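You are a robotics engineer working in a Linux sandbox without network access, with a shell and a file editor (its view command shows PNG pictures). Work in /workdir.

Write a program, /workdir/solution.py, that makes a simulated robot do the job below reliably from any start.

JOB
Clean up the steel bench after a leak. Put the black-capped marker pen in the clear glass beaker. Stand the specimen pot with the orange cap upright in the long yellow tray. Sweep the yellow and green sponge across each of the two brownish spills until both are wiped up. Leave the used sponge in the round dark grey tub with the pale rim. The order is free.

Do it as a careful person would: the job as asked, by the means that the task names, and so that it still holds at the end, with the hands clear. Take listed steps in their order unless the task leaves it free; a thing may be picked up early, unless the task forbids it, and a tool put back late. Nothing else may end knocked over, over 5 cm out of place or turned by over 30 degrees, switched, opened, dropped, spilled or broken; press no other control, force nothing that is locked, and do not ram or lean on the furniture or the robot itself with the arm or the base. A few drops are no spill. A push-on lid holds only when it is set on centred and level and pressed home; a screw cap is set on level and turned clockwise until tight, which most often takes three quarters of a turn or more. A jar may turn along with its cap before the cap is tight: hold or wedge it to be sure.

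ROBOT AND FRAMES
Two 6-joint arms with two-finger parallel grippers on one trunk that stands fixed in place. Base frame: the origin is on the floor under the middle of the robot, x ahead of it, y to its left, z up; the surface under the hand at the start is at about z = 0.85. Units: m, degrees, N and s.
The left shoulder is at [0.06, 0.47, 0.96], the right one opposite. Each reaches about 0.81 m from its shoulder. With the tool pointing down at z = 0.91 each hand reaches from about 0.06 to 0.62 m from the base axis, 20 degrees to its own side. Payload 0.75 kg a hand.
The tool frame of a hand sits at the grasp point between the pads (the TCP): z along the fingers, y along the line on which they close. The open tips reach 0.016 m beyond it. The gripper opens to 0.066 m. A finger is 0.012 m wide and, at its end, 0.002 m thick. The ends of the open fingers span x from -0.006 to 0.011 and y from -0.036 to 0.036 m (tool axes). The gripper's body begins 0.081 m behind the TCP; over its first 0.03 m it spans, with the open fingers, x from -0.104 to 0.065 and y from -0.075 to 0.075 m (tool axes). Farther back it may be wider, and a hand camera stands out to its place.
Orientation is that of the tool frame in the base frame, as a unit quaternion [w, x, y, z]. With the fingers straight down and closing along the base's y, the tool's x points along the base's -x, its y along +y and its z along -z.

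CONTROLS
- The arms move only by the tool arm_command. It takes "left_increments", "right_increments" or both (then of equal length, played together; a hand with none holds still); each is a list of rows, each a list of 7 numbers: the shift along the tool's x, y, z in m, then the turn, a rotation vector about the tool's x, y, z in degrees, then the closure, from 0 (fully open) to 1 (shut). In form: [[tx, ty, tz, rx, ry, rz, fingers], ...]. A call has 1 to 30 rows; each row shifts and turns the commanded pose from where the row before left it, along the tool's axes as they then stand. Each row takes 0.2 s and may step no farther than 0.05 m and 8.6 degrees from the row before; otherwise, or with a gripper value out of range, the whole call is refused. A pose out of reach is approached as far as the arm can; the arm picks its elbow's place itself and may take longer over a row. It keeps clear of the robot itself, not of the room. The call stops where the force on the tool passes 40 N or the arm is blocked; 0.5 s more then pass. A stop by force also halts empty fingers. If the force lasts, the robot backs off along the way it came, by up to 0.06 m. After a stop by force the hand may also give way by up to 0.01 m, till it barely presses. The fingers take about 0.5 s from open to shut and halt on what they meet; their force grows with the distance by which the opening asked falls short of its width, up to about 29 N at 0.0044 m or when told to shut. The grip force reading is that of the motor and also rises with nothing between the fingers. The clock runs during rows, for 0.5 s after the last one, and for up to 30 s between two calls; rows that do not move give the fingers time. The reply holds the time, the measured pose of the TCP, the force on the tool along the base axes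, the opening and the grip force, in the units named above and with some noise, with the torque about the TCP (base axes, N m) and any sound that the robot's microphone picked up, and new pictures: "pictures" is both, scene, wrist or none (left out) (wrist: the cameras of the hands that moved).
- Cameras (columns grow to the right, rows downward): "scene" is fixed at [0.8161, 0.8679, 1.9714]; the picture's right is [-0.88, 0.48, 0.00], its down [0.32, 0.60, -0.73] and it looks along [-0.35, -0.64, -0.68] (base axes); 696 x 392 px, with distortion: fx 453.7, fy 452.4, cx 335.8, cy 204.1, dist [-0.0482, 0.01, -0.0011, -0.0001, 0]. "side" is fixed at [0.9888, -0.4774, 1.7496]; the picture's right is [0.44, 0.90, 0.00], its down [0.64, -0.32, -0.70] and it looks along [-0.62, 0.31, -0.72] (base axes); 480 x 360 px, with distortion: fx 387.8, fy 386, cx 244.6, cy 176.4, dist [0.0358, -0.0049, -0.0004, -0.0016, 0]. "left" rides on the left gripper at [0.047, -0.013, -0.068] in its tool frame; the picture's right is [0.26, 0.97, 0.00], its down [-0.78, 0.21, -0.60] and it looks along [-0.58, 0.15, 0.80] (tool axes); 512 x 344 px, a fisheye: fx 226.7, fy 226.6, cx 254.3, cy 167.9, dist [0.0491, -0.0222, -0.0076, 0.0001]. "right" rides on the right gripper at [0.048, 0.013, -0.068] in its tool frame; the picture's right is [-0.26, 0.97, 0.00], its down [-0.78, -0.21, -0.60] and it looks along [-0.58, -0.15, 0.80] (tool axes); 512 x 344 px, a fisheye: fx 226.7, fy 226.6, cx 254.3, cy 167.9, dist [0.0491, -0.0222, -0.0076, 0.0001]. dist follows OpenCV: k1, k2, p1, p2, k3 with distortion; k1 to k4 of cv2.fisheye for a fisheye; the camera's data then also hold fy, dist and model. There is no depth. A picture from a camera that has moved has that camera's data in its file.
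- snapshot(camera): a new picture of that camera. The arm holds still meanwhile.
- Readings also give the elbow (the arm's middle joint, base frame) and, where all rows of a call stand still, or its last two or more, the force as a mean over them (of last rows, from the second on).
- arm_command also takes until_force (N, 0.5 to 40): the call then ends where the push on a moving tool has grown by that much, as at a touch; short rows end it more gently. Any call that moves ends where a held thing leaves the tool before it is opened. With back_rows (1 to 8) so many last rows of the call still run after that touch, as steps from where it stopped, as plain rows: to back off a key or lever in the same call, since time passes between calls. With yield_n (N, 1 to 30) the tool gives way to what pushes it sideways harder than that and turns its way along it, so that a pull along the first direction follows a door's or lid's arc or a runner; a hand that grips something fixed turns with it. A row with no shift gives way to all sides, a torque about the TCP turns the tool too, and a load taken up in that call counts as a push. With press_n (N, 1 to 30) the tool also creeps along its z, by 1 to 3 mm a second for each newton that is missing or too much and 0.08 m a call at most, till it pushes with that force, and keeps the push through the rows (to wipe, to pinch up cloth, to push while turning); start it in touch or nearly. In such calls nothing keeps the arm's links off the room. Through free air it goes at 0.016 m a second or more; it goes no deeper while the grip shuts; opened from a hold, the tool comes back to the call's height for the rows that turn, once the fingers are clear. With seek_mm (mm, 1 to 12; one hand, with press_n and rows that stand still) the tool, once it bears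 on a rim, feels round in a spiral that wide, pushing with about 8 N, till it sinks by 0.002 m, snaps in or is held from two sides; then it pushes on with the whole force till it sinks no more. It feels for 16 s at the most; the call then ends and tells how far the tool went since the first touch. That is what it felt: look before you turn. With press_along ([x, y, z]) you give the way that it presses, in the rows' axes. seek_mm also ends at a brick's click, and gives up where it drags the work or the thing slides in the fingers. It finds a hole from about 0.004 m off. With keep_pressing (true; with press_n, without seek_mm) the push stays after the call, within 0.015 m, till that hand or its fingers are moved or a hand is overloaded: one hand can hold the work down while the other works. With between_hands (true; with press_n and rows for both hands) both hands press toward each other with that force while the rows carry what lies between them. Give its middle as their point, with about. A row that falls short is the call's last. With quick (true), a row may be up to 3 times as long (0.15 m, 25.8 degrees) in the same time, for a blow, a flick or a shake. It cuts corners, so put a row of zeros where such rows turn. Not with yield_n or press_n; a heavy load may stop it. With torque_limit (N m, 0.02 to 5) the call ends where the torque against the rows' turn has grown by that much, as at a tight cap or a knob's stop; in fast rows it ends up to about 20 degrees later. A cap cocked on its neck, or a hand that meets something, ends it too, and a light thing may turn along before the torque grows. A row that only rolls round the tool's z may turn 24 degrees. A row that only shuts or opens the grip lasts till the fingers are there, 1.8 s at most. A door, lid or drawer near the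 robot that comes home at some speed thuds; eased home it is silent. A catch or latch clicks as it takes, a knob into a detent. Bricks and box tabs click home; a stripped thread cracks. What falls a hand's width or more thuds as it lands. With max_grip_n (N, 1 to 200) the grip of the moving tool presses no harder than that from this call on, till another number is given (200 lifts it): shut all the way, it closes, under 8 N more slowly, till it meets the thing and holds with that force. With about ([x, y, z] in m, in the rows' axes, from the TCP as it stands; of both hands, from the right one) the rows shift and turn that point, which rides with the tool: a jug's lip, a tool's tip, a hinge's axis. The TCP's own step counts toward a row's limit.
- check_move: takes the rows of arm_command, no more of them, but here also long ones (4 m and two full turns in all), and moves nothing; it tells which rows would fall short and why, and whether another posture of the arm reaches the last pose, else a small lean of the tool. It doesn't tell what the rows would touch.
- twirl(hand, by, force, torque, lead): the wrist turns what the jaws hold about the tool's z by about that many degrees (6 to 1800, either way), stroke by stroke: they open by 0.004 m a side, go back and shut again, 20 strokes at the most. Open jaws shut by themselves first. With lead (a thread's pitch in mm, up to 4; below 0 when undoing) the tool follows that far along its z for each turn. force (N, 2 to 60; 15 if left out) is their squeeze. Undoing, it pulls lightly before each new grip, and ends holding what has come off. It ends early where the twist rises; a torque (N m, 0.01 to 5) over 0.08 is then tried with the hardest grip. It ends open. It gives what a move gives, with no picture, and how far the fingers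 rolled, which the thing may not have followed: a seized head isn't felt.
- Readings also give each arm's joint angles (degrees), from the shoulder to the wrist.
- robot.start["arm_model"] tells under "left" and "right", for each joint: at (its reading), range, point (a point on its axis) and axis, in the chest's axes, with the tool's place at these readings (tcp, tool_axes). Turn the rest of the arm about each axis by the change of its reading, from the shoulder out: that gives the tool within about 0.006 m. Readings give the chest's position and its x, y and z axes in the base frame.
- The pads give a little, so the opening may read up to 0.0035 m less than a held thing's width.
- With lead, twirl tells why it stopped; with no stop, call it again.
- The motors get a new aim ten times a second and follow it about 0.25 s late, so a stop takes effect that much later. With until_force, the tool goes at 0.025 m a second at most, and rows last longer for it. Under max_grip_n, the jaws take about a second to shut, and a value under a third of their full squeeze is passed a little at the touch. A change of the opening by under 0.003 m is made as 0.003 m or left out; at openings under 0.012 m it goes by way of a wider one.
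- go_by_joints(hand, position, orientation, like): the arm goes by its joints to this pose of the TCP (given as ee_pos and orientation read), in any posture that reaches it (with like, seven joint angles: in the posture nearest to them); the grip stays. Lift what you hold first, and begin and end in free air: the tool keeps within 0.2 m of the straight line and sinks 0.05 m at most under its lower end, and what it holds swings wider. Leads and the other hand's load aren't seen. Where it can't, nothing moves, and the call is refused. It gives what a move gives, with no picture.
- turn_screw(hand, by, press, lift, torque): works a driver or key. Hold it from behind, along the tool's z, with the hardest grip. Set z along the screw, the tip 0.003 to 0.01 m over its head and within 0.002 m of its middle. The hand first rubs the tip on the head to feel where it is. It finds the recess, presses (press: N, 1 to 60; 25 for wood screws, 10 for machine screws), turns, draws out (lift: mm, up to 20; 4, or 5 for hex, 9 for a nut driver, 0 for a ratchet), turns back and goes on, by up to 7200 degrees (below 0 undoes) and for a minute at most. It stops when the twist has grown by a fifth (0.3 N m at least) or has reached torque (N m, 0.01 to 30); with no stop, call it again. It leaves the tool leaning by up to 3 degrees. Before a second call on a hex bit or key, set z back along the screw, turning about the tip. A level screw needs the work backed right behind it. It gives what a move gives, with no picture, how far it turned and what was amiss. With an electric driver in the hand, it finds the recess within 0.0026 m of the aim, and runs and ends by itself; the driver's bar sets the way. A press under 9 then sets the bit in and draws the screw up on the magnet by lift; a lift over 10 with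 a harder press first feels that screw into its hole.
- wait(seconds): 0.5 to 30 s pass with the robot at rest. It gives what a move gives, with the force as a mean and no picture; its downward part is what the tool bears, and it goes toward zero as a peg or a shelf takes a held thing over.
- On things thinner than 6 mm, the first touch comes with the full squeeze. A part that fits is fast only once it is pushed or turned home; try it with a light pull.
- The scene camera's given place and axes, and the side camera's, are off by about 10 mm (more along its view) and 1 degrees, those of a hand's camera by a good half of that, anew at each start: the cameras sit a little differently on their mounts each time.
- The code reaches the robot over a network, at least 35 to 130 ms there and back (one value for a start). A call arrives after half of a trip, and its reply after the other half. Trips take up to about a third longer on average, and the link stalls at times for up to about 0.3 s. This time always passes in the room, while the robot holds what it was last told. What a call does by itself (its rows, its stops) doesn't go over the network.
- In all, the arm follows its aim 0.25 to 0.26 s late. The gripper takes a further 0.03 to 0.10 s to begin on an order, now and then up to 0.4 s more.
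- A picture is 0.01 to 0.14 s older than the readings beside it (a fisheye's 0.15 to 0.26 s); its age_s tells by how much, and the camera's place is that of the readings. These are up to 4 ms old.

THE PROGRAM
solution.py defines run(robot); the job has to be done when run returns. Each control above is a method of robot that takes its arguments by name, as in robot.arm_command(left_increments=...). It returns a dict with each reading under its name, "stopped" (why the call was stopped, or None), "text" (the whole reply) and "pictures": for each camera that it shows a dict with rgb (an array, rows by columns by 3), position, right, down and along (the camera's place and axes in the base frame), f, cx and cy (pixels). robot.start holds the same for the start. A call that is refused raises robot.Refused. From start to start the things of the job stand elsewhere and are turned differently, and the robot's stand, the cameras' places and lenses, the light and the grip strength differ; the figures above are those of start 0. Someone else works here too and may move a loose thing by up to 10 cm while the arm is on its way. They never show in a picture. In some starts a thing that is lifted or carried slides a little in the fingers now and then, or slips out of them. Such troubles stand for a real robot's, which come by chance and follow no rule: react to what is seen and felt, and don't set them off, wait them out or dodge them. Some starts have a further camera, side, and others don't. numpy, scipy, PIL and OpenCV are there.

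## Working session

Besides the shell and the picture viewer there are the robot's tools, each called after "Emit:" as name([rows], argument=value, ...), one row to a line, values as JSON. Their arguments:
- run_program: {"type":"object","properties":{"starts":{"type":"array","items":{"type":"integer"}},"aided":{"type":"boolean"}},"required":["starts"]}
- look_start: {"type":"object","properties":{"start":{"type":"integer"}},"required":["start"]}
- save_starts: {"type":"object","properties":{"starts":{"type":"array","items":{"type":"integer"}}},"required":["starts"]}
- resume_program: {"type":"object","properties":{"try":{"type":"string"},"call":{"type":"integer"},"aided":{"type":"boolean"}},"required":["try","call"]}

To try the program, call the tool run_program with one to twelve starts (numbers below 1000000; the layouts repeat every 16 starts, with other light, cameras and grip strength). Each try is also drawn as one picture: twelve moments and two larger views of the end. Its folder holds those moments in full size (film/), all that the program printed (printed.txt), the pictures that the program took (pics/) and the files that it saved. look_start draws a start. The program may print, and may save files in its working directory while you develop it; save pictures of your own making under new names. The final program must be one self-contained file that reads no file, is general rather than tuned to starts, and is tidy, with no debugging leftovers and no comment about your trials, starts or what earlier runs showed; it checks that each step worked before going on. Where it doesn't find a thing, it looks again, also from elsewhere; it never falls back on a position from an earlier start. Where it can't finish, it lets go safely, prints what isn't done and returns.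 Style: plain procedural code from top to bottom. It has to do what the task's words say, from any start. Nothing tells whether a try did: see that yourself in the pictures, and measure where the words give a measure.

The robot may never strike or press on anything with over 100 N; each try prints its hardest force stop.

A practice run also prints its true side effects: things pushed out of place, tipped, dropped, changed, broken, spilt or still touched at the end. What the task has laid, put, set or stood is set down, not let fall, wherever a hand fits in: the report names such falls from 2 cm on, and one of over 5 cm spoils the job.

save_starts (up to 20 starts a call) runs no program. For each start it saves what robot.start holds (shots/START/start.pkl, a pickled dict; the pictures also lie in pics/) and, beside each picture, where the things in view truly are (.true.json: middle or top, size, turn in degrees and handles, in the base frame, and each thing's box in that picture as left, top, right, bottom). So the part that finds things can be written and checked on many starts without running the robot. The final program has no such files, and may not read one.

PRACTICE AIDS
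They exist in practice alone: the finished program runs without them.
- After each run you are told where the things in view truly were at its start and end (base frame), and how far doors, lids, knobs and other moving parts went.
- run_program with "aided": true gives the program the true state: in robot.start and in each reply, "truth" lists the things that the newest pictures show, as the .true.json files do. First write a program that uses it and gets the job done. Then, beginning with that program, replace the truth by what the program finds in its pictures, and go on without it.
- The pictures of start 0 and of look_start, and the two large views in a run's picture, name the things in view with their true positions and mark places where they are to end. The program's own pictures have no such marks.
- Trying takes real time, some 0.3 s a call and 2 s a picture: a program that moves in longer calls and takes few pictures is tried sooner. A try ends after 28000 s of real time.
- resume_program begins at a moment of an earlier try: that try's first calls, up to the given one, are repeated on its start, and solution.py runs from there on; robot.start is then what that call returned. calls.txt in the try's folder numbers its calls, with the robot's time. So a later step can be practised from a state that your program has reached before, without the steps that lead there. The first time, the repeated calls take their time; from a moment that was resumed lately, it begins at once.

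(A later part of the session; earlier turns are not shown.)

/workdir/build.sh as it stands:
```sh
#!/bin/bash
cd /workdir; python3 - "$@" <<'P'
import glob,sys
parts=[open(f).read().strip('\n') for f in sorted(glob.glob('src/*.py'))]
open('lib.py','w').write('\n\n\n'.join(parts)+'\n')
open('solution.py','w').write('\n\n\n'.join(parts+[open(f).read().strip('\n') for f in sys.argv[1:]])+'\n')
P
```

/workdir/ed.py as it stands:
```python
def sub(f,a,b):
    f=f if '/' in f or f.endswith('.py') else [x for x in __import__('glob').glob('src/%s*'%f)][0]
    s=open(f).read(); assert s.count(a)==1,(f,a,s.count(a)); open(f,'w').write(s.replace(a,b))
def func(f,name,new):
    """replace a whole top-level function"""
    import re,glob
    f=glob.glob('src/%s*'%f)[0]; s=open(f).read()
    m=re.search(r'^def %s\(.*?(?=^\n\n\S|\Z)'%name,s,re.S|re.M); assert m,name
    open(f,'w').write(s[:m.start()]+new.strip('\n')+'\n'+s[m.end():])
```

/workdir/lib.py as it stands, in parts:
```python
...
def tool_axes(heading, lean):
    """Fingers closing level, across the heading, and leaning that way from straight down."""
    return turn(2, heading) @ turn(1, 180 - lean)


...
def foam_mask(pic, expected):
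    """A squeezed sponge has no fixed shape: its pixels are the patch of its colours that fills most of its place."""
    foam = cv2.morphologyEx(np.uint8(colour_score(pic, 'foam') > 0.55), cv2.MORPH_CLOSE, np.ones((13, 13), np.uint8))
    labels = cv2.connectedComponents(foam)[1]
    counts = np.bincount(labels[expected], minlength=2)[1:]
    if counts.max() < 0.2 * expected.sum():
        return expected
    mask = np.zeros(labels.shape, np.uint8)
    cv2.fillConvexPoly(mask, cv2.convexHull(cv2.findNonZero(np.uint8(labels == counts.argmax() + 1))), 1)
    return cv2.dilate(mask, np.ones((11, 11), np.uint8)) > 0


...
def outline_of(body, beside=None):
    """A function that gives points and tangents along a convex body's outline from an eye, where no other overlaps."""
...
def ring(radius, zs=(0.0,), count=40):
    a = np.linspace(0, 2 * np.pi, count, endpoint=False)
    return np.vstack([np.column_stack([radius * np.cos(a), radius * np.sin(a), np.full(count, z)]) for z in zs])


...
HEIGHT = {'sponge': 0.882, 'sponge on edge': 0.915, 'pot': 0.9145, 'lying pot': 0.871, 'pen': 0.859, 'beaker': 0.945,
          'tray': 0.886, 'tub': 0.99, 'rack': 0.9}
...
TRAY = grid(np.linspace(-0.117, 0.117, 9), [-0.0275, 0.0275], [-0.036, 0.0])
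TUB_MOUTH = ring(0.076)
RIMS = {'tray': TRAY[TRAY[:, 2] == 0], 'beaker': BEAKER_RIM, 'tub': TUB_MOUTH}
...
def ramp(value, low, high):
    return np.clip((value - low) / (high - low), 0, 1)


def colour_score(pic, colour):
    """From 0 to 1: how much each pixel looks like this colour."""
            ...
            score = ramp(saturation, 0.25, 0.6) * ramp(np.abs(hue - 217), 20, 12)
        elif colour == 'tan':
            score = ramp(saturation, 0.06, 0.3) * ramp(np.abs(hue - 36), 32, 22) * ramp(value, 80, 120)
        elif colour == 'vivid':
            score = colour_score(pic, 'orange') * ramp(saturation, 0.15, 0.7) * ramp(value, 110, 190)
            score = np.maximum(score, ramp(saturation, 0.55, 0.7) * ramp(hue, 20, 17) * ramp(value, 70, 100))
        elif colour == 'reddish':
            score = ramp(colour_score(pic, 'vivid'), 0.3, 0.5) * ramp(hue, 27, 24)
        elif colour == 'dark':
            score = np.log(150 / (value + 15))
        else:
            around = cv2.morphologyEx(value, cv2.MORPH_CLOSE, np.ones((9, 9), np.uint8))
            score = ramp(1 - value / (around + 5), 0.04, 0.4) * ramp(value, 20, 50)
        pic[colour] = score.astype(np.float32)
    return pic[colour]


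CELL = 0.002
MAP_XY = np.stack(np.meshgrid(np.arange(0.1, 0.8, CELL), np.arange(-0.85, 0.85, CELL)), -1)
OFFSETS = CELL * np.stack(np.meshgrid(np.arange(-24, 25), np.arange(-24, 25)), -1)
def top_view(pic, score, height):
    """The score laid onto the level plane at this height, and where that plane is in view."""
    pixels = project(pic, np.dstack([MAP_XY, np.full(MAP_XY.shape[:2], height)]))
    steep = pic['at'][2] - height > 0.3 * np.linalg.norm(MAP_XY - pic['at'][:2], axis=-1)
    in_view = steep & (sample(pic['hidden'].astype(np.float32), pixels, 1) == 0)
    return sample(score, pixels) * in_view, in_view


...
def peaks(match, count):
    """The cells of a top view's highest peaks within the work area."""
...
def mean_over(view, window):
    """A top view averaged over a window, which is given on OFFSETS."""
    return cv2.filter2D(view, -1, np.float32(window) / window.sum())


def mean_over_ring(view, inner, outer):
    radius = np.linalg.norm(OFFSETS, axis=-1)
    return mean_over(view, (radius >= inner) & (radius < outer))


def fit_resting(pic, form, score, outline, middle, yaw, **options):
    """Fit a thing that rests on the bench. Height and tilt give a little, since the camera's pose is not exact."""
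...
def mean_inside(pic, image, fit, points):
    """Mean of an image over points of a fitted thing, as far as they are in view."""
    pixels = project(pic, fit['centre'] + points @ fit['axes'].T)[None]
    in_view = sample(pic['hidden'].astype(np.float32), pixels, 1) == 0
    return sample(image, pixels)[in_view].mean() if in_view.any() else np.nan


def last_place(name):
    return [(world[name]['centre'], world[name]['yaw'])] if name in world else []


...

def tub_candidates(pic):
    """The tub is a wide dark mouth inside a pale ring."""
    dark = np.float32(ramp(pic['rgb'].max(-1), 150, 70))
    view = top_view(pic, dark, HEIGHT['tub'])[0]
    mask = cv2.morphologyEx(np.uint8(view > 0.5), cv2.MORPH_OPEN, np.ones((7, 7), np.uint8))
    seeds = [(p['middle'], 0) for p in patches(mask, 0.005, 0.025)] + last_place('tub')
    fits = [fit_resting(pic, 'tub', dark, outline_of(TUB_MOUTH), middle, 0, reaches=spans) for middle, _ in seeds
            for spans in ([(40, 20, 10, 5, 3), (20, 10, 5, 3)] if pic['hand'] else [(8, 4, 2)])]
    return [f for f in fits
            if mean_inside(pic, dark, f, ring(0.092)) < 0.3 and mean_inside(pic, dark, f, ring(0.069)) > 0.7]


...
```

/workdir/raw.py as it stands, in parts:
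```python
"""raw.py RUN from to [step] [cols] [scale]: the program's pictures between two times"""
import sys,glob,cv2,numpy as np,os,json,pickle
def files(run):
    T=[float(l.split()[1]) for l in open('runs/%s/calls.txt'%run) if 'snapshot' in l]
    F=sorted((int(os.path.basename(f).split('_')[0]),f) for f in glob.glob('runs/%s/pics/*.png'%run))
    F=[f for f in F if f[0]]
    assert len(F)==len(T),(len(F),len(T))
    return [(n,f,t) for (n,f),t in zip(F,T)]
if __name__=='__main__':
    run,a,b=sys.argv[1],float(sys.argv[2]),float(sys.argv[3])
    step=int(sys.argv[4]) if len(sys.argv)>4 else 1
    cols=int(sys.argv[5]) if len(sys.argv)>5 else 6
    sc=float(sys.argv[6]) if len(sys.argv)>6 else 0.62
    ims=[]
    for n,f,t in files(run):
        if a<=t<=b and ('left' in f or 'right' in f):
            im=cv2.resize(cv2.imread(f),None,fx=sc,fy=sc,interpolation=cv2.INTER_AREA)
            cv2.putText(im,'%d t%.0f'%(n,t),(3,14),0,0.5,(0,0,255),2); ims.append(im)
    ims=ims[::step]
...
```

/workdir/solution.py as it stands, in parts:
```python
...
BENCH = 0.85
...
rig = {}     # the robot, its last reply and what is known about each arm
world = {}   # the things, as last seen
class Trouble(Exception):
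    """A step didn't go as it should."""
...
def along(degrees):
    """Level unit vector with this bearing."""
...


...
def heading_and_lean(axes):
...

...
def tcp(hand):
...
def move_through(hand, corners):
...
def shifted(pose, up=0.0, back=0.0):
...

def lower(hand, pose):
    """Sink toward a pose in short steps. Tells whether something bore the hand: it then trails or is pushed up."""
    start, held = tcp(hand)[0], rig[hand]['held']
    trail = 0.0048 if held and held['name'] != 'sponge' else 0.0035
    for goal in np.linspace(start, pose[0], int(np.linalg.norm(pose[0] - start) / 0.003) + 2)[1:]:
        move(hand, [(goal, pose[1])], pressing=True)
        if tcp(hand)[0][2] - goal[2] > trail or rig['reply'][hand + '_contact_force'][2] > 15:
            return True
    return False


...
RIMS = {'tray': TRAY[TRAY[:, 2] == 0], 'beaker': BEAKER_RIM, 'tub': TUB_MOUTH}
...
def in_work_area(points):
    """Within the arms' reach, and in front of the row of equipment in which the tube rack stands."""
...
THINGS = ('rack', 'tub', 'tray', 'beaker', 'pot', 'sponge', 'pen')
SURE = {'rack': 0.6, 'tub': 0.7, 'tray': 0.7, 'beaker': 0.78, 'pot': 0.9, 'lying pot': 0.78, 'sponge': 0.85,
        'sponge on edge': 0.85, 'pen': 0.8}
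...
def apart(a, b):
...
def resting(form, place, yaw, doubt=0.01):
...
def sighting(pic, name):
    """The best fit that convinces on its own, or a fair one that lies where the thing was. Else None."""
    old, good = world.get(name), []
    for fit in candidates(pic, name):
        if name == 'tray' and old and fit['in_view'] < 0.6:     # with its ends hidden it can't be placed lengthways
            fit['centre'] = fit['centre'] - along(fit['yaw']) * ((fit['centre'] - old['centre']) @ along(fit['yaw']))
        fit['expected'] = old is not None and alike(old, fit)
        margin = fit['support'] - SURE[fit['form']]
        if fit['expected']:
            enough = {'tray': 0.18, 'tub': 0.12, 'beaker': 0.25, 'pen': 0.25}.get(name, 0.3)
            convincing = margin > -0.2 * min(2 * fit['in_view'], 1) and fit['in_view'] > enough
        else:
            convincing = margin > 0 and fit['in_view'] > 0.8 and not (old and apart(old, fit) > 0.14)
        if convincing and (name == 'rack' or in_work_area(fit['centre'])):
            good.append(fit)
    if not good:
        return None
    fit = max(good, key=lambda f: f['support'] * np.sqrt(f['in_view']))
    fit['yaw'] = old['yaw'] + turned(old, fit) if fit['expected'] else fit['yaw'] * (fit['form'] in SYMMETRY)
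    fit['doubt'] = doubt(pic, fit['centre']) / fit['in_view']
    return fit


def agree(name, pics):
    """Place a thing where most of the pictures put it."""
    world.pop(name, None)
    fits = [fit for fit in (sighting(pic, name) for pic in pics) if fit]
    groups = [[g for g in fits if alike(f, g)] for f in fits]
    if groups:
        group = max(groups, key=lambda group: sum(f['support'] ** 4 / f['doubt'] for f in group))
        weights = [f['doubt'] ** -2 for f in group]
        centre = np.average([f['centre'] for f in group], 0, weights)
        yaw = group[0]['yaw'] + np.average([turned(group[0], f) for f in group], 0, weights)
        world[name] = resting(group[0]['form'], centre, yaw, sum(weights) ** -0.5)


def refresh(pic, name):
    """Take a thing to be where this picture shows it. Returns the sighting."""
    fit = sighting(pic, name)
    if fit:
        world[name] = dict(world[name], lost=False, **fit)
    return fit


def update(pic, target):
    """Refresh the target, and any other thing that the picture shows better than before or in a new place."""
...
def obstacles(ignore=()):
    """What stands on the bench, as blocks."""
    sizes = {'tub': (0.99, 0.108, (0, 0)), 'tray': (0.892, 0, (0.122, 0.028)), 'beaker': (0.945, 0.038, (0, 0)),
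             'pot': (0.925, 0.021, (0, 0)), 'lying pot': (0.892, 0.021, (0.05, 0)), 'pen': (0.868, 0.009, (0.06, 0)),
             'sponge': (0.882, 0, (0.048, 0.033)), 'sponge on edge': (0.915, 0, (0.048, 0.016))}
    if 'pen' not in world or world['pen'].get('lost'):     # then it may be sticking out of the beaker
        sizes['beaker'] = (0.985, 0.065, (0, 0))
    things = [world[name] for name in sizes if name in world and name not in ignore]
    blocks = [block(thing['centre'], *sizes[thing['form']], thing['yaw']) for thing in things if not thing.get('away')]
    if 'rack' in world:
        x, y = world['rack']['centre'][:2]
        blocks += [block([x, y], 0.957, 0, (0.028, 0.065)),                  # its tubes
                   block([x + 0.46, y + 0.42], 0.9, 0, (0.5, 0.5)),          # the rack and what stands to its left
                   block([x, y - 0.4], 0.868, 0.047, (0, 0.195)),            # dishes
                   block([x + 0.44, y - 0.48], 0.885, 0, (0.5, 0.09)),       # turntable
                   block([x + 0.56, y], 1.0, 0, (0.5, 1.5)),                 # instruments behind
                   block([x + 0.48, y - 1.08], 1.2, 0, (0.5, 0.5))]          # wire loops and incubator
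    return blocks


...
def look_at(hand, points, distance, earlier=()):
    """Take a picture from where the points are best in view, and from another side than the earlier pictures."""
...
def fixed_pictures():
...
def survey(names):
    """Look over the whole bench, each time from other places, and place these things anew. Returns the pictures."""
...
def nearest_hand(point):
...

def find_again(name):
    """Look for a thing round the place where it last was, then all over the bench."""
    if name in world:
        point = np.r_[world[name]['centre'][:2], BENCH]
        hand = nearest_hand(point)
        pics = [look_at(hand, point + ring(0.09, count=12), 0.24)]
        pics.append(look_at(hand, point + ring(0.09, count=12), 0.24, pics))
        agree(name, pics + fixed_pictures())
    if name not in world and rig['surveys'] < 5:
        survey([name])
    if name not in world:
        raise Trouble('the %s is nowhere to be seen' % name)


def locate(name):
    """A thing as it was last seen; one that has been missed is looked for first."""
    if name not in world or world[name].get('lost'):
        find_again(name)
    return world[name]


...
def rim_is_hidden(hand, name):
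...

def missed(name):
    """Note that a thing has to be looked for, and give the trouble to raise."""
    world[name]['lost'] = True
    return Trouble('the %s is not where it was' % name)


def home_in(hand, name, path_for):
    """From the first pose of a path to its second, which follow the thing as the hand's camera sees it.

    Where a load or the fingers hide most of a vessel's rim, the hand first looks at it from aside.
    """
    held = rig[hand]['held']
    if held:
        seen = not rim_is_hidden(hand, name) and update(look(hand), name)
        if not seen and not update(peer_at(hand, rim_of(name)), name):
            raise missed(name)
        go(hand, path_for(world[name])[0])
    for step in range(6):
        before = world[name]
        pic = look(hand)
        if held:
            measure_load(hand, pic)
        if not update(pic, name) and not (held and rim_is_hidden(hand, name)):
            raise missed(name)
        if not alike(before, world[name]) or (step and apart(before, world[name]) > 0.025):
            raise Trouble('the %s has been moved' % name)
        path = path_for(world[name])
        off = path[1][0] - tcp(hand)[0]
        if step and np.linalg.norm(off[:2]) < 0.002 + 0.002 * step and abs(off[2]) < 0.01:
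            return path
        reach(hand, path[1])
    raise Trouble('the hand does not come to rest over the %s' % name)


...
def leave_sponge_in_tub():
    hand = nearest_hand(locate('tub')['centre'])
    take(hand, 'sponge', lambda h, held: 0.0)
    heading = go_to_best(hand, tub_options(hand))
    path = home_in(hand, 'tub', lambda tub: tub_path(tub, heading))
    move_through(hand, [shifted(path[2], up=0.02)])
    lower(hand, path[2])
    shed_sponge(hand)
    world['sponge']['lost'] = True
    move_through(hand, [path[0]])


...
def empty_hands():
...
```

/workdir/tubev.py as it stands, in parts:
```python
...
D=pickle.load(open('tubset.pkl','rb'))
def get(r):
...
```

View /workdir/v/b.png

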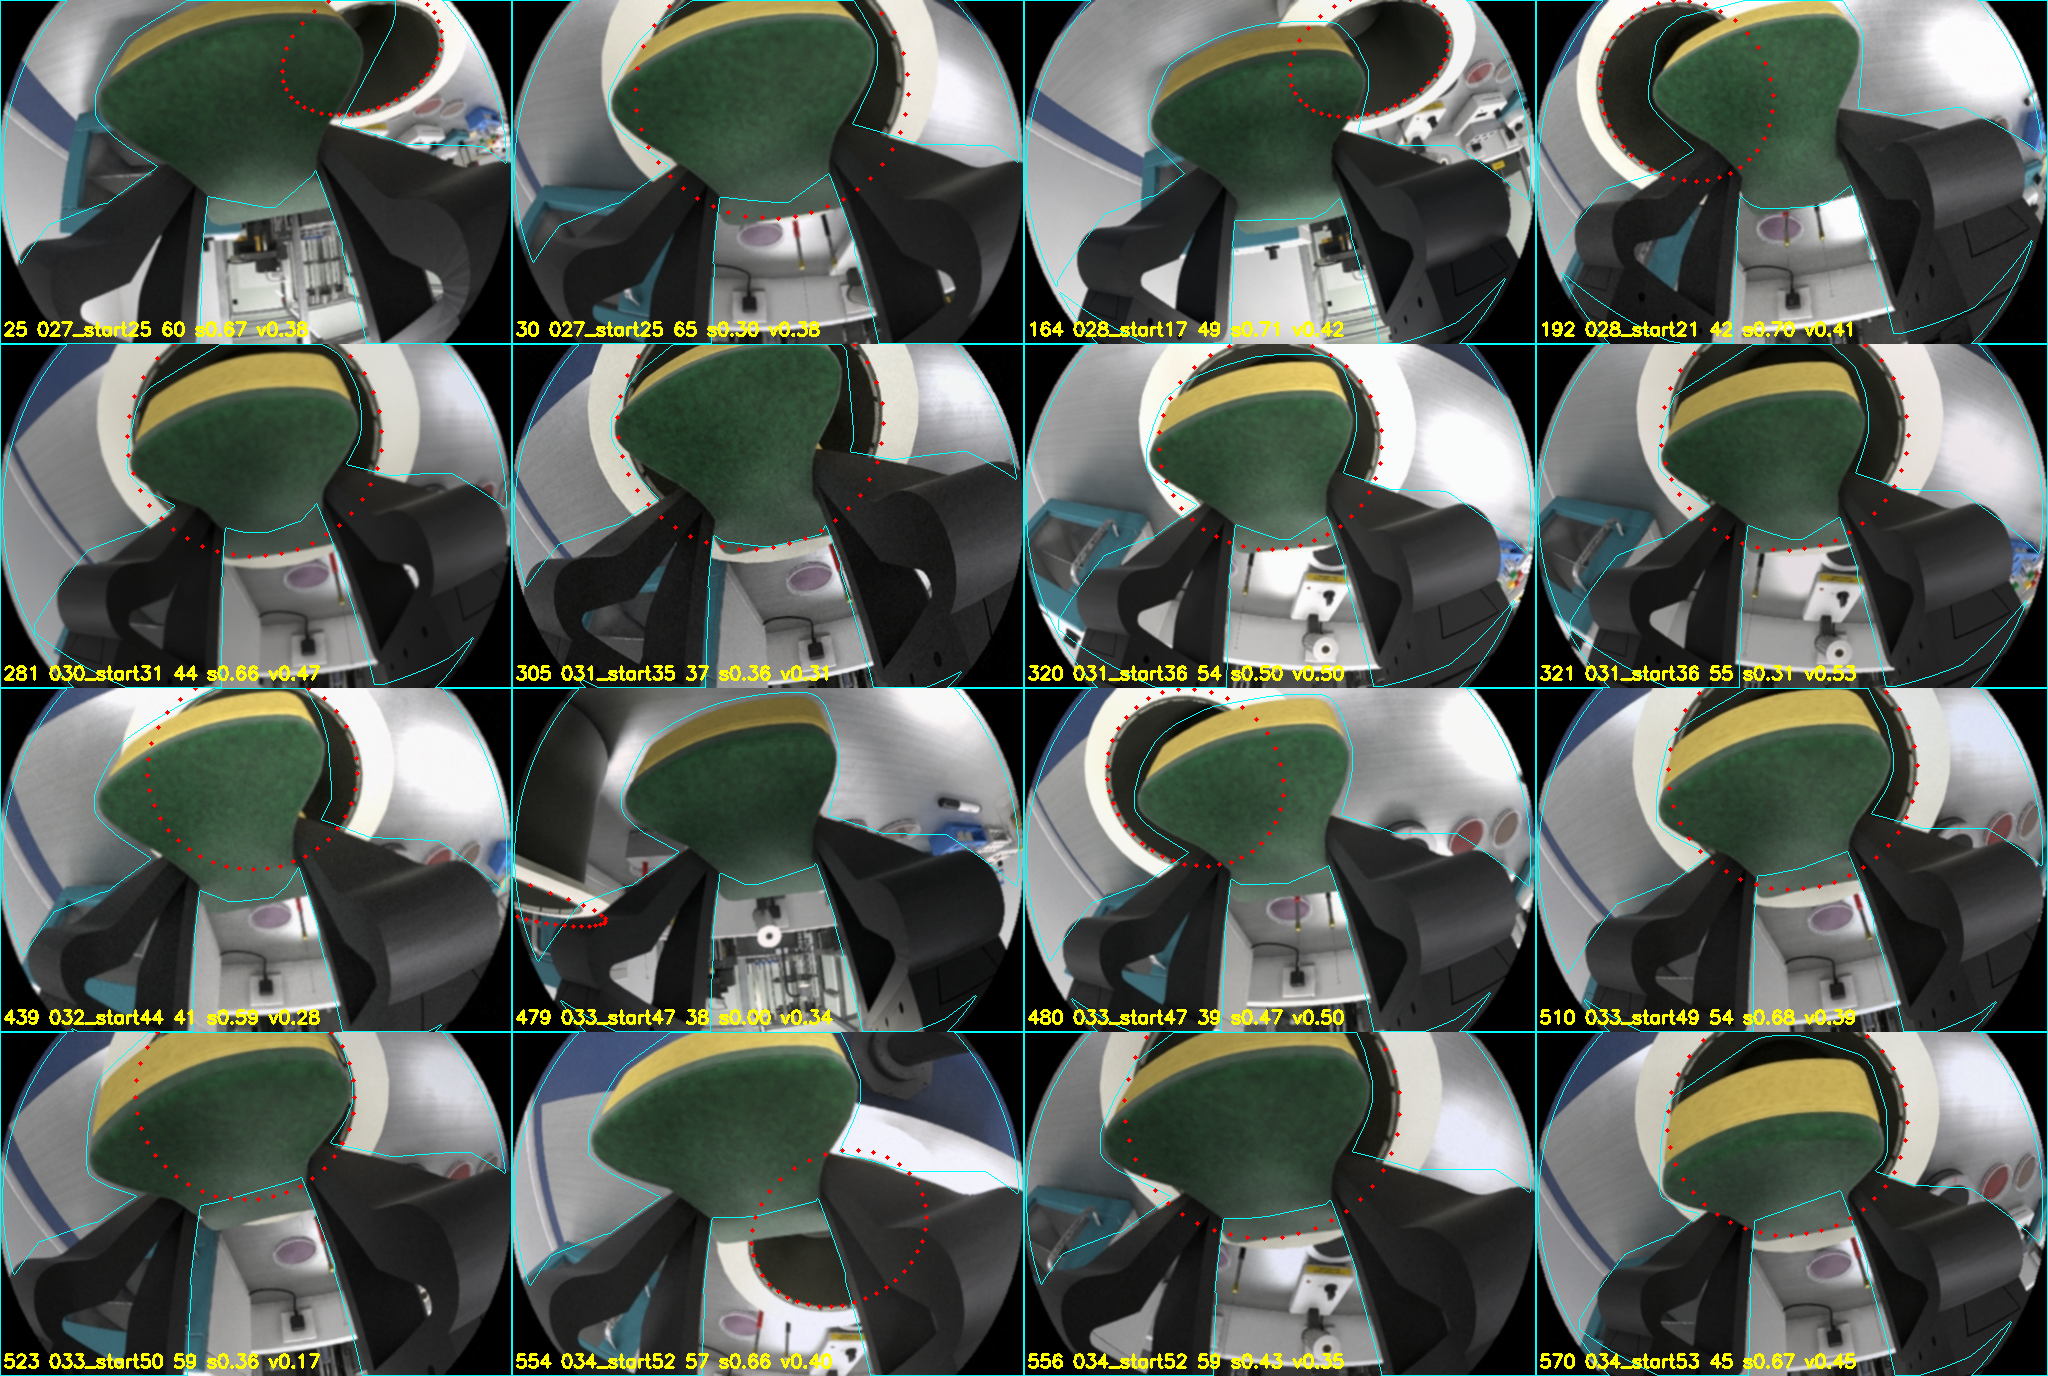

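```bash
cd /workdir && cp lib.py lib_v2.py && python3 - <<'E'
from ed import *
sub('50',"""    foam = cv2.morphologyEx(np.uint8(colour_score(pic, 'foam') > 0.55), cv2.MORPH_CLOSE, np.ones((13, 13), np.uint8))
    labels = cv2.connectedComponents(foam)[1]
""","""    foam = (colour_score(pic, 'foam') > 0.55) | (expected & (colour_score(pic, 'green') > 0.1))
    labels = cv2.connectedComponents(cv2.morphologyEx(np.uint8(foam), cv2.MORPH_CLOSE, np.ones((13, 13), np.uint8)))[1]
""")
sub('60',"TUB_MOUTH = ring(0.076)","TUB_MOUTH = ring(0.08)")
func('60','mean_over_ring','''
def mean_over_ring(view, inner, outer):
    steps = CELL * np.arange(-int(outer / CELL), int(outer / CELL) + 1)
    radius = np.hypot(steps, steps[:, None])
    return mean_over(view, (radius >= inner) & (radius < outer))
''')
sub('60','''"""A top view averaged over a window, which is given on OFFSETS."""''','''"""A top view averaged over a window of cells."""''')
sub('60',"""        elif colour == 'dark':
""","""        elif colour == 'shade':     # thin pale streaks are filled in
            disc = cv2.getStructuringElement(cv2.MORPH_ELLIPSE, (KK, KK) if pic['hand'] else (3, 3))
            score = cv2.morphologyEx(np.float32(ramp(value, HI, LO)), cv2.MORPH_CLOSE, disc)
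        elif colour == 'dark':
""")
func('60','tub_candidates','''
def unlike_tub(pic, fit):
    """Whether the picture shows that the mouth is not dark there, or that the ring round it is not pale."""
    shade = colour_score(pic, 'shade')
    return mean_inside(pic, shade, fit, ring(0.069)) < 0.7 or mean_inside(pic, shade, fit, ring(0.094)) > 0.3


def tub_candidates(pic):
    """The tub is a wide dark mouth inside a pale ring."""
    shade = colour_score(pic, 'shade')
    view = top_view(pic, 2 * shade - 1, HEIGHT['tub'])[0]
    match = np.minimum(mean_over_ring(view, 0.06, 0.076), -mean_over_ring(view, 0.084, 0.1))
    seeds = [(MAP_XY[cell], 0) for cell in peaks(match, 3)] + last_place('tub')
    fits = [fit_resting(pic, 'tub', shade, outline_of(TUB_MOUTH), *seed, reaches=spans) for seed in seeds
            for spans in ([(40, 20, 10, 5, 3), (20, 10, 5, 3)] if pic['hand'] else [(10, 6, 4, 2)])]
    return [f for f in fits if not unlike_tub(pic, f)]
''')
sub('10',"PADS = ","KK, HI, LO = 9, 150, 70\nPADS = ")
E
./build.sh; cp final_candidate_2.py solution.py
cat > t55.py <<'E'
from tubev import *
import collections
res=collections.defaultdict(list)
for r in D[1::2]:
    if r['kind'] in('far','fixed'): continue
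    p=get(r)
    for kk,hi,lo in ((9,150,70),(13,150,70),(9,180,110),(13,180,110),(5,180,130)):
        S.KK,S.HI,S.LO=kk,hi,lo; p.pop('shade',None)
        f=S.fit_resting(p,'tub',S.colour_score(p,'shade'),S.outline_of(S.TUB_MOUTH),r['ref'],0,reaches=(20,10,5,3))
        if f['in_view']>0.12: res[r['kind'],kk,hi,lo].append([f['support'],f['in_view'],np.linalg.norm((f['centre']-r['ref'])[:2])*1000,(f['centre'][2]-0.99)*1000,S.unlike_tub(p,f)])
for k in sorted(res):
    a=np.array(res[k]); print(k,len(a),'sup',np.percentile(a[:,0],[3,10,50]),'view',np.percentile(a[:,1],[3,10,50]),'err',np.percentile(a[:,2],[50,90,97]),'dz',np.percentile(a[:,3],[10,50,90]),'unlike',a[:,4].sum())
E
python3 t55.py
```

```text
('empty', 5, 180, 130) 102 sup [0.861 0.908 1.   ] view [0.487 0.501 0.7  ] err [ 2.934  8.334 14.808] dz [-1.699  1.978  3.247] unlike 1.0
('empty', 9, 150, 70) 102 sup [0.776 0.807 1.   ] view [0.487 0.501 0.706] err [ 4.072  8.877 15.614] dz [-12.354   1.322   2.67 ] unlike 0.0
('empty', 9, 180, 110) 102 sup [0.863 0.907 1.   ] view [0.487 0.501 0.706] err [ 2.903  8.332 14.907] dz [-2.36   1.949  3.152] unlike 0.0
('empty', 13, 150, 70) 102 sup [0.776 0.812 0.982] view [0.487 0.501 0.713] err [ 3.866  9.16  15.379] dz [-12.036   1.415   2.529] unlike 0.0
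('empty', 13, 180, 110) 102 sup [0.85  0.889 1.   ] view [0.475 0.5   0.7  ] err [ 2.922  8.257 14.958] dz [-2.304  2.022  3.149] unlike 0.0
('held', 5, 180, 130) 87 sup [0.806 0.971 1.   ] view [0.132 0.158 0.275] err [ 4.012 11.216 27.817] dz [-5.697  1.694  4.086] unlike 2.0
('held', 9, 150, 70) 87 sup [0.596 0.73  1.   ] view [0.132 0.163 0.275] err [ 4.028 10.605 25.671] dz [-5.762  1.12   2.702] unlike 2.0
('held', 9, 180, 110) 86 sup [0.78 0.9  1.  ] view [0.138 0.163 0.275] err [ 3.937 11.245 28.839] dz [-4.814  1.587  3.94 ] unlike 2.0
('held', 13, 150, 70) 87 sup [0.617 0.707 1.   ] view [0.138 0.158 0.275] err [ 4.02  10.758 25.341] dz [-6.349  1.126  2.632] unlike 2.0
('held', 13, 180, 110) 87 sup [0.629 0.872 1.   ] view [0.138 0.158 0.275] err [ 3.991 11.011 26.707] dz [-4.571  1.638  3.742] unlike 2.0
```

```bash
cd /workdir && cat > t56.py <<'E'
from tubev import *
import collections
res=collections.defaultdict(list)
S.KK,S.HI,S.LO=9,180,110
for k,r in enumerate(D):
    if r['kind'] in('far',): continue
    p=get(r)
    f=S.fit_resting(p,'tub',S.colour_score(p,'shade'),S.outline_of(S.TUB_MOUTH),r['ref'],0,reaches=(20,10,5,3) if p['hand'] else (14,10,6,4,2))
    if f['in_view']>0.12:
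        v=p['rgb'].max(-1)
        res[r['kind']].append([k,f['support'],S.mean_inside(p,v,f,S.ring(0.094)),S.mean_inside(p,v,f,S.ring(0.069)),np.percentile(v,95),S.unlike_tub(p,f)])
for k in sorted(res):
    a=np.array(res[k]); print(k,len(a),'sup',np.percentile(a[:,1],[0,1,3,10]),'ring',np.nanpercentile(a[:,2],[0,1,3,10,50]),'mouth',np.nanpercentile(a[:,3],[50,97,100]),'p95',np.percentile(a[:,4],[0,3,50]))
    print(a[(a[:,1]<0.7)|(a[:,5]>0)])
E
python3 t56.py
```

```text
empty 218 sup [0.676 0.811 0.848 0.892] ring [164.524 180.729 189.694 200.266 235.284] mouth [40.459 57.415 61.501] p95 [178.352 198.427 241.93 ]
[[543.      0.676 245.503  54.043 245.503   0.   ]]
fixed 192 sup [0.575 0.693 0.8   0.878] ring [140.47  154.221 171.595 185.766 211.177] mouth [38.32  65.057 93.948] p95 [167.549 178.341 224.939]
[[299.      0.575 142.044  52.163 189.899   1.   ]
 [490.      1.    159.507  28.474 167.549   1.   ]
 [816.      0.625 174.227  57.681 238.546   1.   ]
 [847.      0.7   140.47   44.201 184.125   1.   ]]
held 176 sup [0.371 0.567 0.796 0.902] ring [146.513 184.786 200.177 213.992 239.051] mouth [ 37.018  58.506 151.529] p95 [162.079 182.747 232.977]
[[100.      0.676 246.539  54.987 246.54    0.   ]
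 [479.      0.583 146.513  58.434 203.019   1.   ]
 [554.      0.519 244.619  50.566 242.719   0.   ]
 [837.      0.371 187.941 151.529 243.421   1.   ]]
```

```bash
cd /workdir && python3 - <<'E'
from ed import *
sub('60',"""(KK, KK) if pic['hand'] else (3, 3))
            score = cv2.morphologyEx(np.float32(ramp(value, HI, LO)), cv2.MORPH_CLOSE, disc)""","""(9, 9) if pic['hand'] else (3, 3))
            score = cv2.morphologyEx(np.float32(ramp(value / np.percentile(value, 95), 0.74, 0.45)), cv2.MORPH_CLOSE, disc)""")
sub('10',"KK, HI, LO = 9, 150, 70\n","")
E
./build.sh; cp final_candidate_2.py solution.py; python3 t56.py
cat > t57.py <<'E'
"""candidates with no prior and with a wrong prior; false fits"""
from tubev import *
import collections,time
out=[]
for k,r in enumerate(D):
    p=get(r); S.world.pop('tub',None); t=time.process_time()
    for f in S.tub_candidates(p):
        if f['support']>0.4 and f['in_view']>0.1 and S.in_work_area(f['centre']):
            out.append((k,r['kind'],np.linalg.norm((f['centre']-r['ref'])[:2]),f['support'],f['in_view'],f['centre']))
pickle.dump(out,open('t57.pkl','wb')); print(time.process_time()-t)
bad=[o for o in out if o[2]>(0.06 if o[1]=='fixed' else 0.03)]
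for o in sorted(bad,key=lambda o:-o[3]*o[4]**.5)[:30]: print(o[0],o[1],np.round(o[2:5],2),o[5])
for kind in ('held','empty','fixed'):
    n=sum(r['kind']==kind for r in D)
    for v in (0.15,0.2,0.3,0.4,0.8):
        print(kind,v,len({o[0] for o in out if o[1]==kind and o[2]<(0.06 if kind=='fixed' else 0.03) and o[3]>0.75 and o[4]>v}),'of',n)
E
python3 t57.py
```

```text
empty 218 sup [0.64  0.77  0.844 0.894] ring [164.494 180.784 189.837 200.267 235.284] mouth [40.459 57.54  61.569] p95 [178.352 198.427 241.93 ]
[[543.      0.64  245.503  54.281 245.503   0.   ]]
fixed 192 sup [0.575 0.706 0.8   0.889] ring [140.49  153.509 171.633 185.704 211.159] mouth [38.277 65.082 93.865] p95 [167.549 178.341 224.939]
[[299.      0.575 142.582  52.185 189.899   1.   ]
 [816.      0.637 174.299  57.748 238.546   1.   ]
 [847.      0.713 140.49   44.152 184.125   1.   ]]
held 178 sup [0.    0.443 0.623 0.838] ring [163.465 185.321 200.303 214.056 239.001] mouth [ 36.656  53.055 151.529] p95 [162.079 182.859 232.977]
[[ 25.      0.64  249.132  76.266 211.95    0.   ]
 [410.      0.609 223.009  29.796 163.776   0.   ]
 [453.      0.615 206.131  31.51  169.715   0.   ]
 [479.      0.    163.465  67.317 203.019   1.   ]
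 [554.      0.464 245.042  50.164 242.719   0.   ]
 [691.      0.571 225.732  34.162 186.749   0.   ]
 [837.      0.371 187.941 151.529 243.421   1.   ]]
0.17311414200000286
685 fixed [0.07 1.   1.  ] [ 0.36  -0.492  0.99 ]
685 fixed [0.07 1.   1.  ] [ 0.36  -0.492  0.99 ]
685 fixed [0.07 1.   1.  ] [ 0.36  -0.492  0.99 ]
256 fixed [0.22 0.61 1.  ] [ 0.474 -0.404  0.991]
256 fixed [0.22 0.6  1.  ] [ 0.473 -0.405  0.992]
267 fixed [0.22 0.6  1.  ] [ 0.472 -0.405  0.992]
270 fixed [0.22 0.6  1.  ] [ 0.474 -0.403  0.992]
267 fixed [0.22 0.57 1.  ] [ 0.473 -0.404  0.992]
270 fixed [0.22 0.57 1.  ] [ 0.474 -0.404  0.992]
599 fixed [0.14 0.56 1.  ] [ 0.539 -0.554  0.99 ]
604 fixed [0.14 0.56 1.  ] [ 0.539 -0.554  0.991]
784 fixed [0.13 0.56 1.  ] [ 0.524 -0.563  0.991]
701 fixed [0.18 0.54 1.  ] [ 0.568 -0.406  0.99 ]
890 fixed [0.13 0.54 1.  ] [ 0.505 -0.546  0.992]
701 fixed [0.18 0.52 1.  ] [ 0.568 -0.403  0.989]
311 fixed [0.14 0.46 1.  ] [ 0.601 -0.469  0.992]
360 fixed [0.13 0.45 1.  ] [ 0.554 -0.517  0.99 ]
700 fixed [0.19 0.45 1.  ] [ 0.52  -0.179  0.991]
781 far [0.47 0.73 0.38] [0.445 0.004 0.982]
314 fixed [0.14 0.44 1.  ] [ 0.601 -0.469  0.992]
360 fixed [0.13 0.44 1.  ] [ 0.554 -0.517  0.99 ]
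781 far [0.47 0.76 0.31] [0.447 0.003 0.983]
553 held [0.04 0.94 0.2 ] [ 0.471 -0.437  0.976]
553 held [0.04 0.94 0.2 ] [ 0.471 -0.438  0.974]
700 fixed [0.19 0.41 1.  ] [ 0.52  -0.179  0.992]
553 held [0.05 0.88 0.21] [ 0.471 -0.441  0.973]
553 held [0.04 0.93 0.19] [ 0.469 -0.427  0.984]
781 far [0.46 0.72 0.31] [ 0.441 -0.004  0.979]
192 held [0.19 0.47 0.69] [ 0.363 -0.662  0.991]
331 held [0.19 0.82 0.21] [ 0.17  -0.562  0.994]
held 0.15 150 of 220
held 0.2 131 of 220
held 0.3 72 of 220
held 0.4 32 of 220
held 0.8 0 of 220
empty 0.15 217 of 218
empty 0.2 217 of 218
empty 0.3 217 of 218
empty 0.4 217 of 218
empty 0.8 79 of 218
fixed 0.15 188 of 192
fixed 0.2 188 of 192
fixed 0.3 188 of 192
fixed 0.4 188 of 192
fixed 0.8 188 of 192
```

```bash
cd /workdir && python3 - <<'E'
from ed import *
sub('60',"""            score = cv2.morphologyEx(np.float32(ramp(value / np.percentile(value, 95), 0.74, 0.45)), cv2.MORPH_CLOSE, disc)""",
"""            score = np.float32(ramp(value / np.percentile(value, 95), 0.74, 0.45))
            score = cv2.morphologyEx(score, cv2.MORPH_CLOSE, disc)""")
sub('70',"'tub': 0.7, 'tray'","'tub': 0.75, 'tray'")
sub('70',"""            convincing = margin > 0 and fit['in_view'] > 0.8 and not (old and apart(old, fit) > 0.14)
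""","""            enough = {'tub': 0.22 if old else 0.45}.get(name, 0.8)
            convincing = margin > 0 and fit['in_view'] > enough and not (old and apart(old, fit) > 0.14)
""")
sub('70','''    """Place a thing where most of the pictures put it."""
    world.pop(name, None)
''','''    """Place a thing where most of the pictures put it. A vessel that none shows is kept in mind as an obstacle."""
    old = world.pop(name, None)
''')
sub('70',"""        world[name] = resting(group[0]['form'], centre, yaw, sum(weights) ** -0.5)
""","""        world[name] = resting(group[0]['form'], centre, yaw, sum(weights) ** -0.5)
    elif old and name in RIMS:
        world[name] = dict(old, lost=True)
""")
sub('70',"""def refresh(pic, name):""","""def is_missing(name):
    return name not in world or world[name].get('lost', False)


def refresh(pic, name):""")
sub('70',"""    if 'pen' not in world or world['pen'].get('lost'):     # then it may be sticking out of the beaker
        sizes['beaker'] = (0.985, 0.065, (0, 0))
""","""    if is_missing('pen'):     # then it may be sticking out of the beaker
        sizes['beaker'] = (0.985, 0.065, (0, 0))
    for name in filter(is_missing, RIMS):     # it may be anywhere round its last place
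        top, radius, half = sizes[name]
        sizes[name] = top, radius + 0.08, half
""")
func('80','find_again','''
def find_again(name):
    """Look for a thing round the place where it last was, then all over the bench."""
    if name in world:
        point = np.r_[world[name]['centre'][:2], HEIGHT['tub'] - 0.05 if name == 'tub' else BENCH]
        hand = nearest_hand(point)
        pics = [look_at(hand, point + ring(0.09, count=12), 0.24)]
        pics.append(look_at(hand, point + ring(0.09, count=12), 0.24, pics))
        agree(name, pics + fixed_pictures())
    if is_missing(name) and rig['surveys'] < 8:
        survey([name])
    if is_missing(name):
        empty_hands()     # a load hides much from the hand's camera, so the next search is made without it
        raise Trouble('the %s is nowhere to be seen' % name)
''')
sub('80',"""    if name not in world or world[name].get('lost'):
        find_again(name)""","""    if is_missing(name):
        find_again(name)""")
sub('80',"""        if not update(pic, name) and not (held and rim_is_hidden(hand, name)):
            raise missed(name)
""","""        if not update(pic, name) and not (held and may_be_hidden(hand, pic, name)):
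            raise missed(name)
""")
sub('80',"""def missed(name):""",'''def may_be_hidden(hand, pic, name):
    """Whether a vessel that a picture fails to show can still be in its place, behind the load and the fingers."""
    return rim_is_hidden(hand, name) and not (name == 'tub' and unlike_tub(pic, dict(world[name], axes=np.eye(3))))


def missed(name):''')
sub('30','''def lower(hand, pose):
    """Sink toward a pose in short steps. Tells whether something bore the hand: it then trails or is pushed up."""
    start, held = tcp(hand)[0], rig[hand]['held']
    trail = 0.0048 if held and held['name'] != 'sponge' else 0.0035
''','''def lower(hand, pose, slack=0.0):
    """Sink toward a pose in short steps. Tells whether something bore the hand: it then trails or is pushed up."""
    start, held = tcp(hand)[0], rig[hand]['held']
    trail = slack + (0.0048 if held and held['name'] != 'sponge' else 0.0035)
''')
sub('90',"""    move_through(hand, [shifted(path[2], up=0.02)])
    lower(hand, path[2])
""","""    if lower(hand, shifted(path[2], up=0.02), slack=0.002):
        raise missed('tub')
    lower(hand, path[2])
""")
E
./build.sh; cp final_candidate_2.py solution.py
cat > t58.py <<'E'
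"""the hand believes the tub is right below it; it is where it is"""
from tubev import *
rows=[]
for k,r in enumerate(D):
    if r['kind']!='held' or r['arms']['right']['held']['name']!='sponge': continue
    p=get(r); pl,ax=S.tcp('right'); hd,ln=S.heading_and_lean(ax)
    if abs(ln)>8 or pl[2]<1.03: continue
    c=pl-0.008*S.along(hd); S.world['tub']=S.resting('tub',c,0); off=np.linalg.norm((c-r['ref'])[:2])
    if off>0.13: continue
    f=S.sighting(p,'tub')
    rows.append((k,off,pl[2],-1 if f is None else np.linalg.norm((f['centre']-r['ref'])[:2]),S.may_be_hidden('right',p,'tub'),0 if f is None else f['in_view']))
a=np.array(rows,float)
for lo,hi in ((0,0.015),(0.015,0.03),(0.03,0.06),(0.06,0.13)):
    b=a[(a[:,1]>=lo)&(a[:,1]<hi)]; s=b[:,3]>=0
    print(lo,hi,len(b),'sighted',s.sum(),'err',np.percentile(b[s,3],[50,90,100]) if s.any() else '','unsighted excused',(~s&(b[:,4]>0)).sum(),'unsighted missed',(~s&(b[:,4]==0)).sum())
    print(b[(~s&((b[:,4]==0) if hi<0.02 else (b[:,4]>0)))|(b[:,3]>0.022)])
E
python3 t58.py
```

```text
0 0.015 119 sighted 105 err [0.003 0.007 0.01 ] unsighted excused 14 unsighted missed 0
[]
0.015 0.03 3 sighted 3 err [0.003 0.006 0.007] unsighted excused 0 unsighted missed 0
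[]
0.03 0.06 4 sighted 3 err [0.006 0.01  0.011] unsighted excused 0 unsighted missed 1
[]
0.06 0.13 44 sighted 43 err [0.005 0.012 0.015] unsighted excused 1 unsighted missed 0
[[410.      0.075   1.082  -1.      1.      0.   ]]
```

```bash
cd /workdir && cat > t105c.py <<'E'
import rp,lib as S,numpy as np
R=rp.R('046_start105')
S.world['rack']=S.resting('rack',[0.535,0.27],90)
S.rig['right']['held']={'name':'sponge','form':'sponge','centre':np.array([-0.0005,0,-0.0027]),'axes':S.tool_axes(0,20).T}
for n in (399,402,405,412,415,418,420,422,426,429,432,451,453,482,484):
    p=R.get(n,0.04); o=[]
    for old in (True,False):
        S.world.pop('tub',None)
        if old: S.world['tub']=S.resting('tub',[0.328,-0.425],0)
        f=S.sighting(p,'tub'); o.append(f and '%s s%.2f v%.2f'%(f['centre'],f['support'],f['in_view']))
        if old and p['hand']: o.append(S.may_be_hidden('right',p,'tub'))
    print(n,p['cam'],o)
E
python3 t105c.py; awk '$2>120' runs/046_start106/calls.txt | grep -c . ; python3 raw.py 046_start106 110 600 1 8 0.5
```

```text
399 right ['[ 0.32  -0.443  0.996] s1.00 v0.44', False, None]
402 right ['[ 0.323 -0.435  0.988] s1.00 v0.23', False, None]
405 right [None, False, None]
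412 right [None, np.False_, None]
415 right ['[ 0.34  -0.364  0.971] s0.88 v0.54', False, '[ 0.34  -0.364  0.971] s0.88 v0.54']
418 right ['[ 0.34  -0.394  0.989] s0.94 v0.21', False, None]
420 scene ['[ 0.319 -0.386  0.993] s1.00 v1.00', '[ 0.319 -0.386  0.993] s1.00 v1.00']
422 side ['[ 0.322 -0.362  0.99 ] s1.00 v1.00', '[ 0.322 -0.362  0.99 ] s1.00 v1.00']
426 right ['[ 0.331 -0.386  0.992] s0.96 v0.29', np.False_, None]
429 right ['[ 0.321 -0.387  0.995] s1.00 v0.31', False, None]
432 right [None, False, None]
451 scene ['[ 0.32  -0.386  0.993] s1.00 v1.00', '[ 0.32  -0.386  0.993] s1.00 v1.00']
453 side ['[ 0.322 -0.362  0.99 ] s0.86 v1.00', '[ 0.322 -0.362  0.99 ] s0.86 v1.00']
482 scene ['[ 0.32  -0.386  0.992] s1.00 v1.00', '[ 0.32  -0.386  0.992] s1.00 v1.00']
484 side ['[ 0.322 -0.362  0.99 ] s0.86 v1.00', '[ 0.322 -0.362  0.99 ] s0.86 v1.00']
355
```

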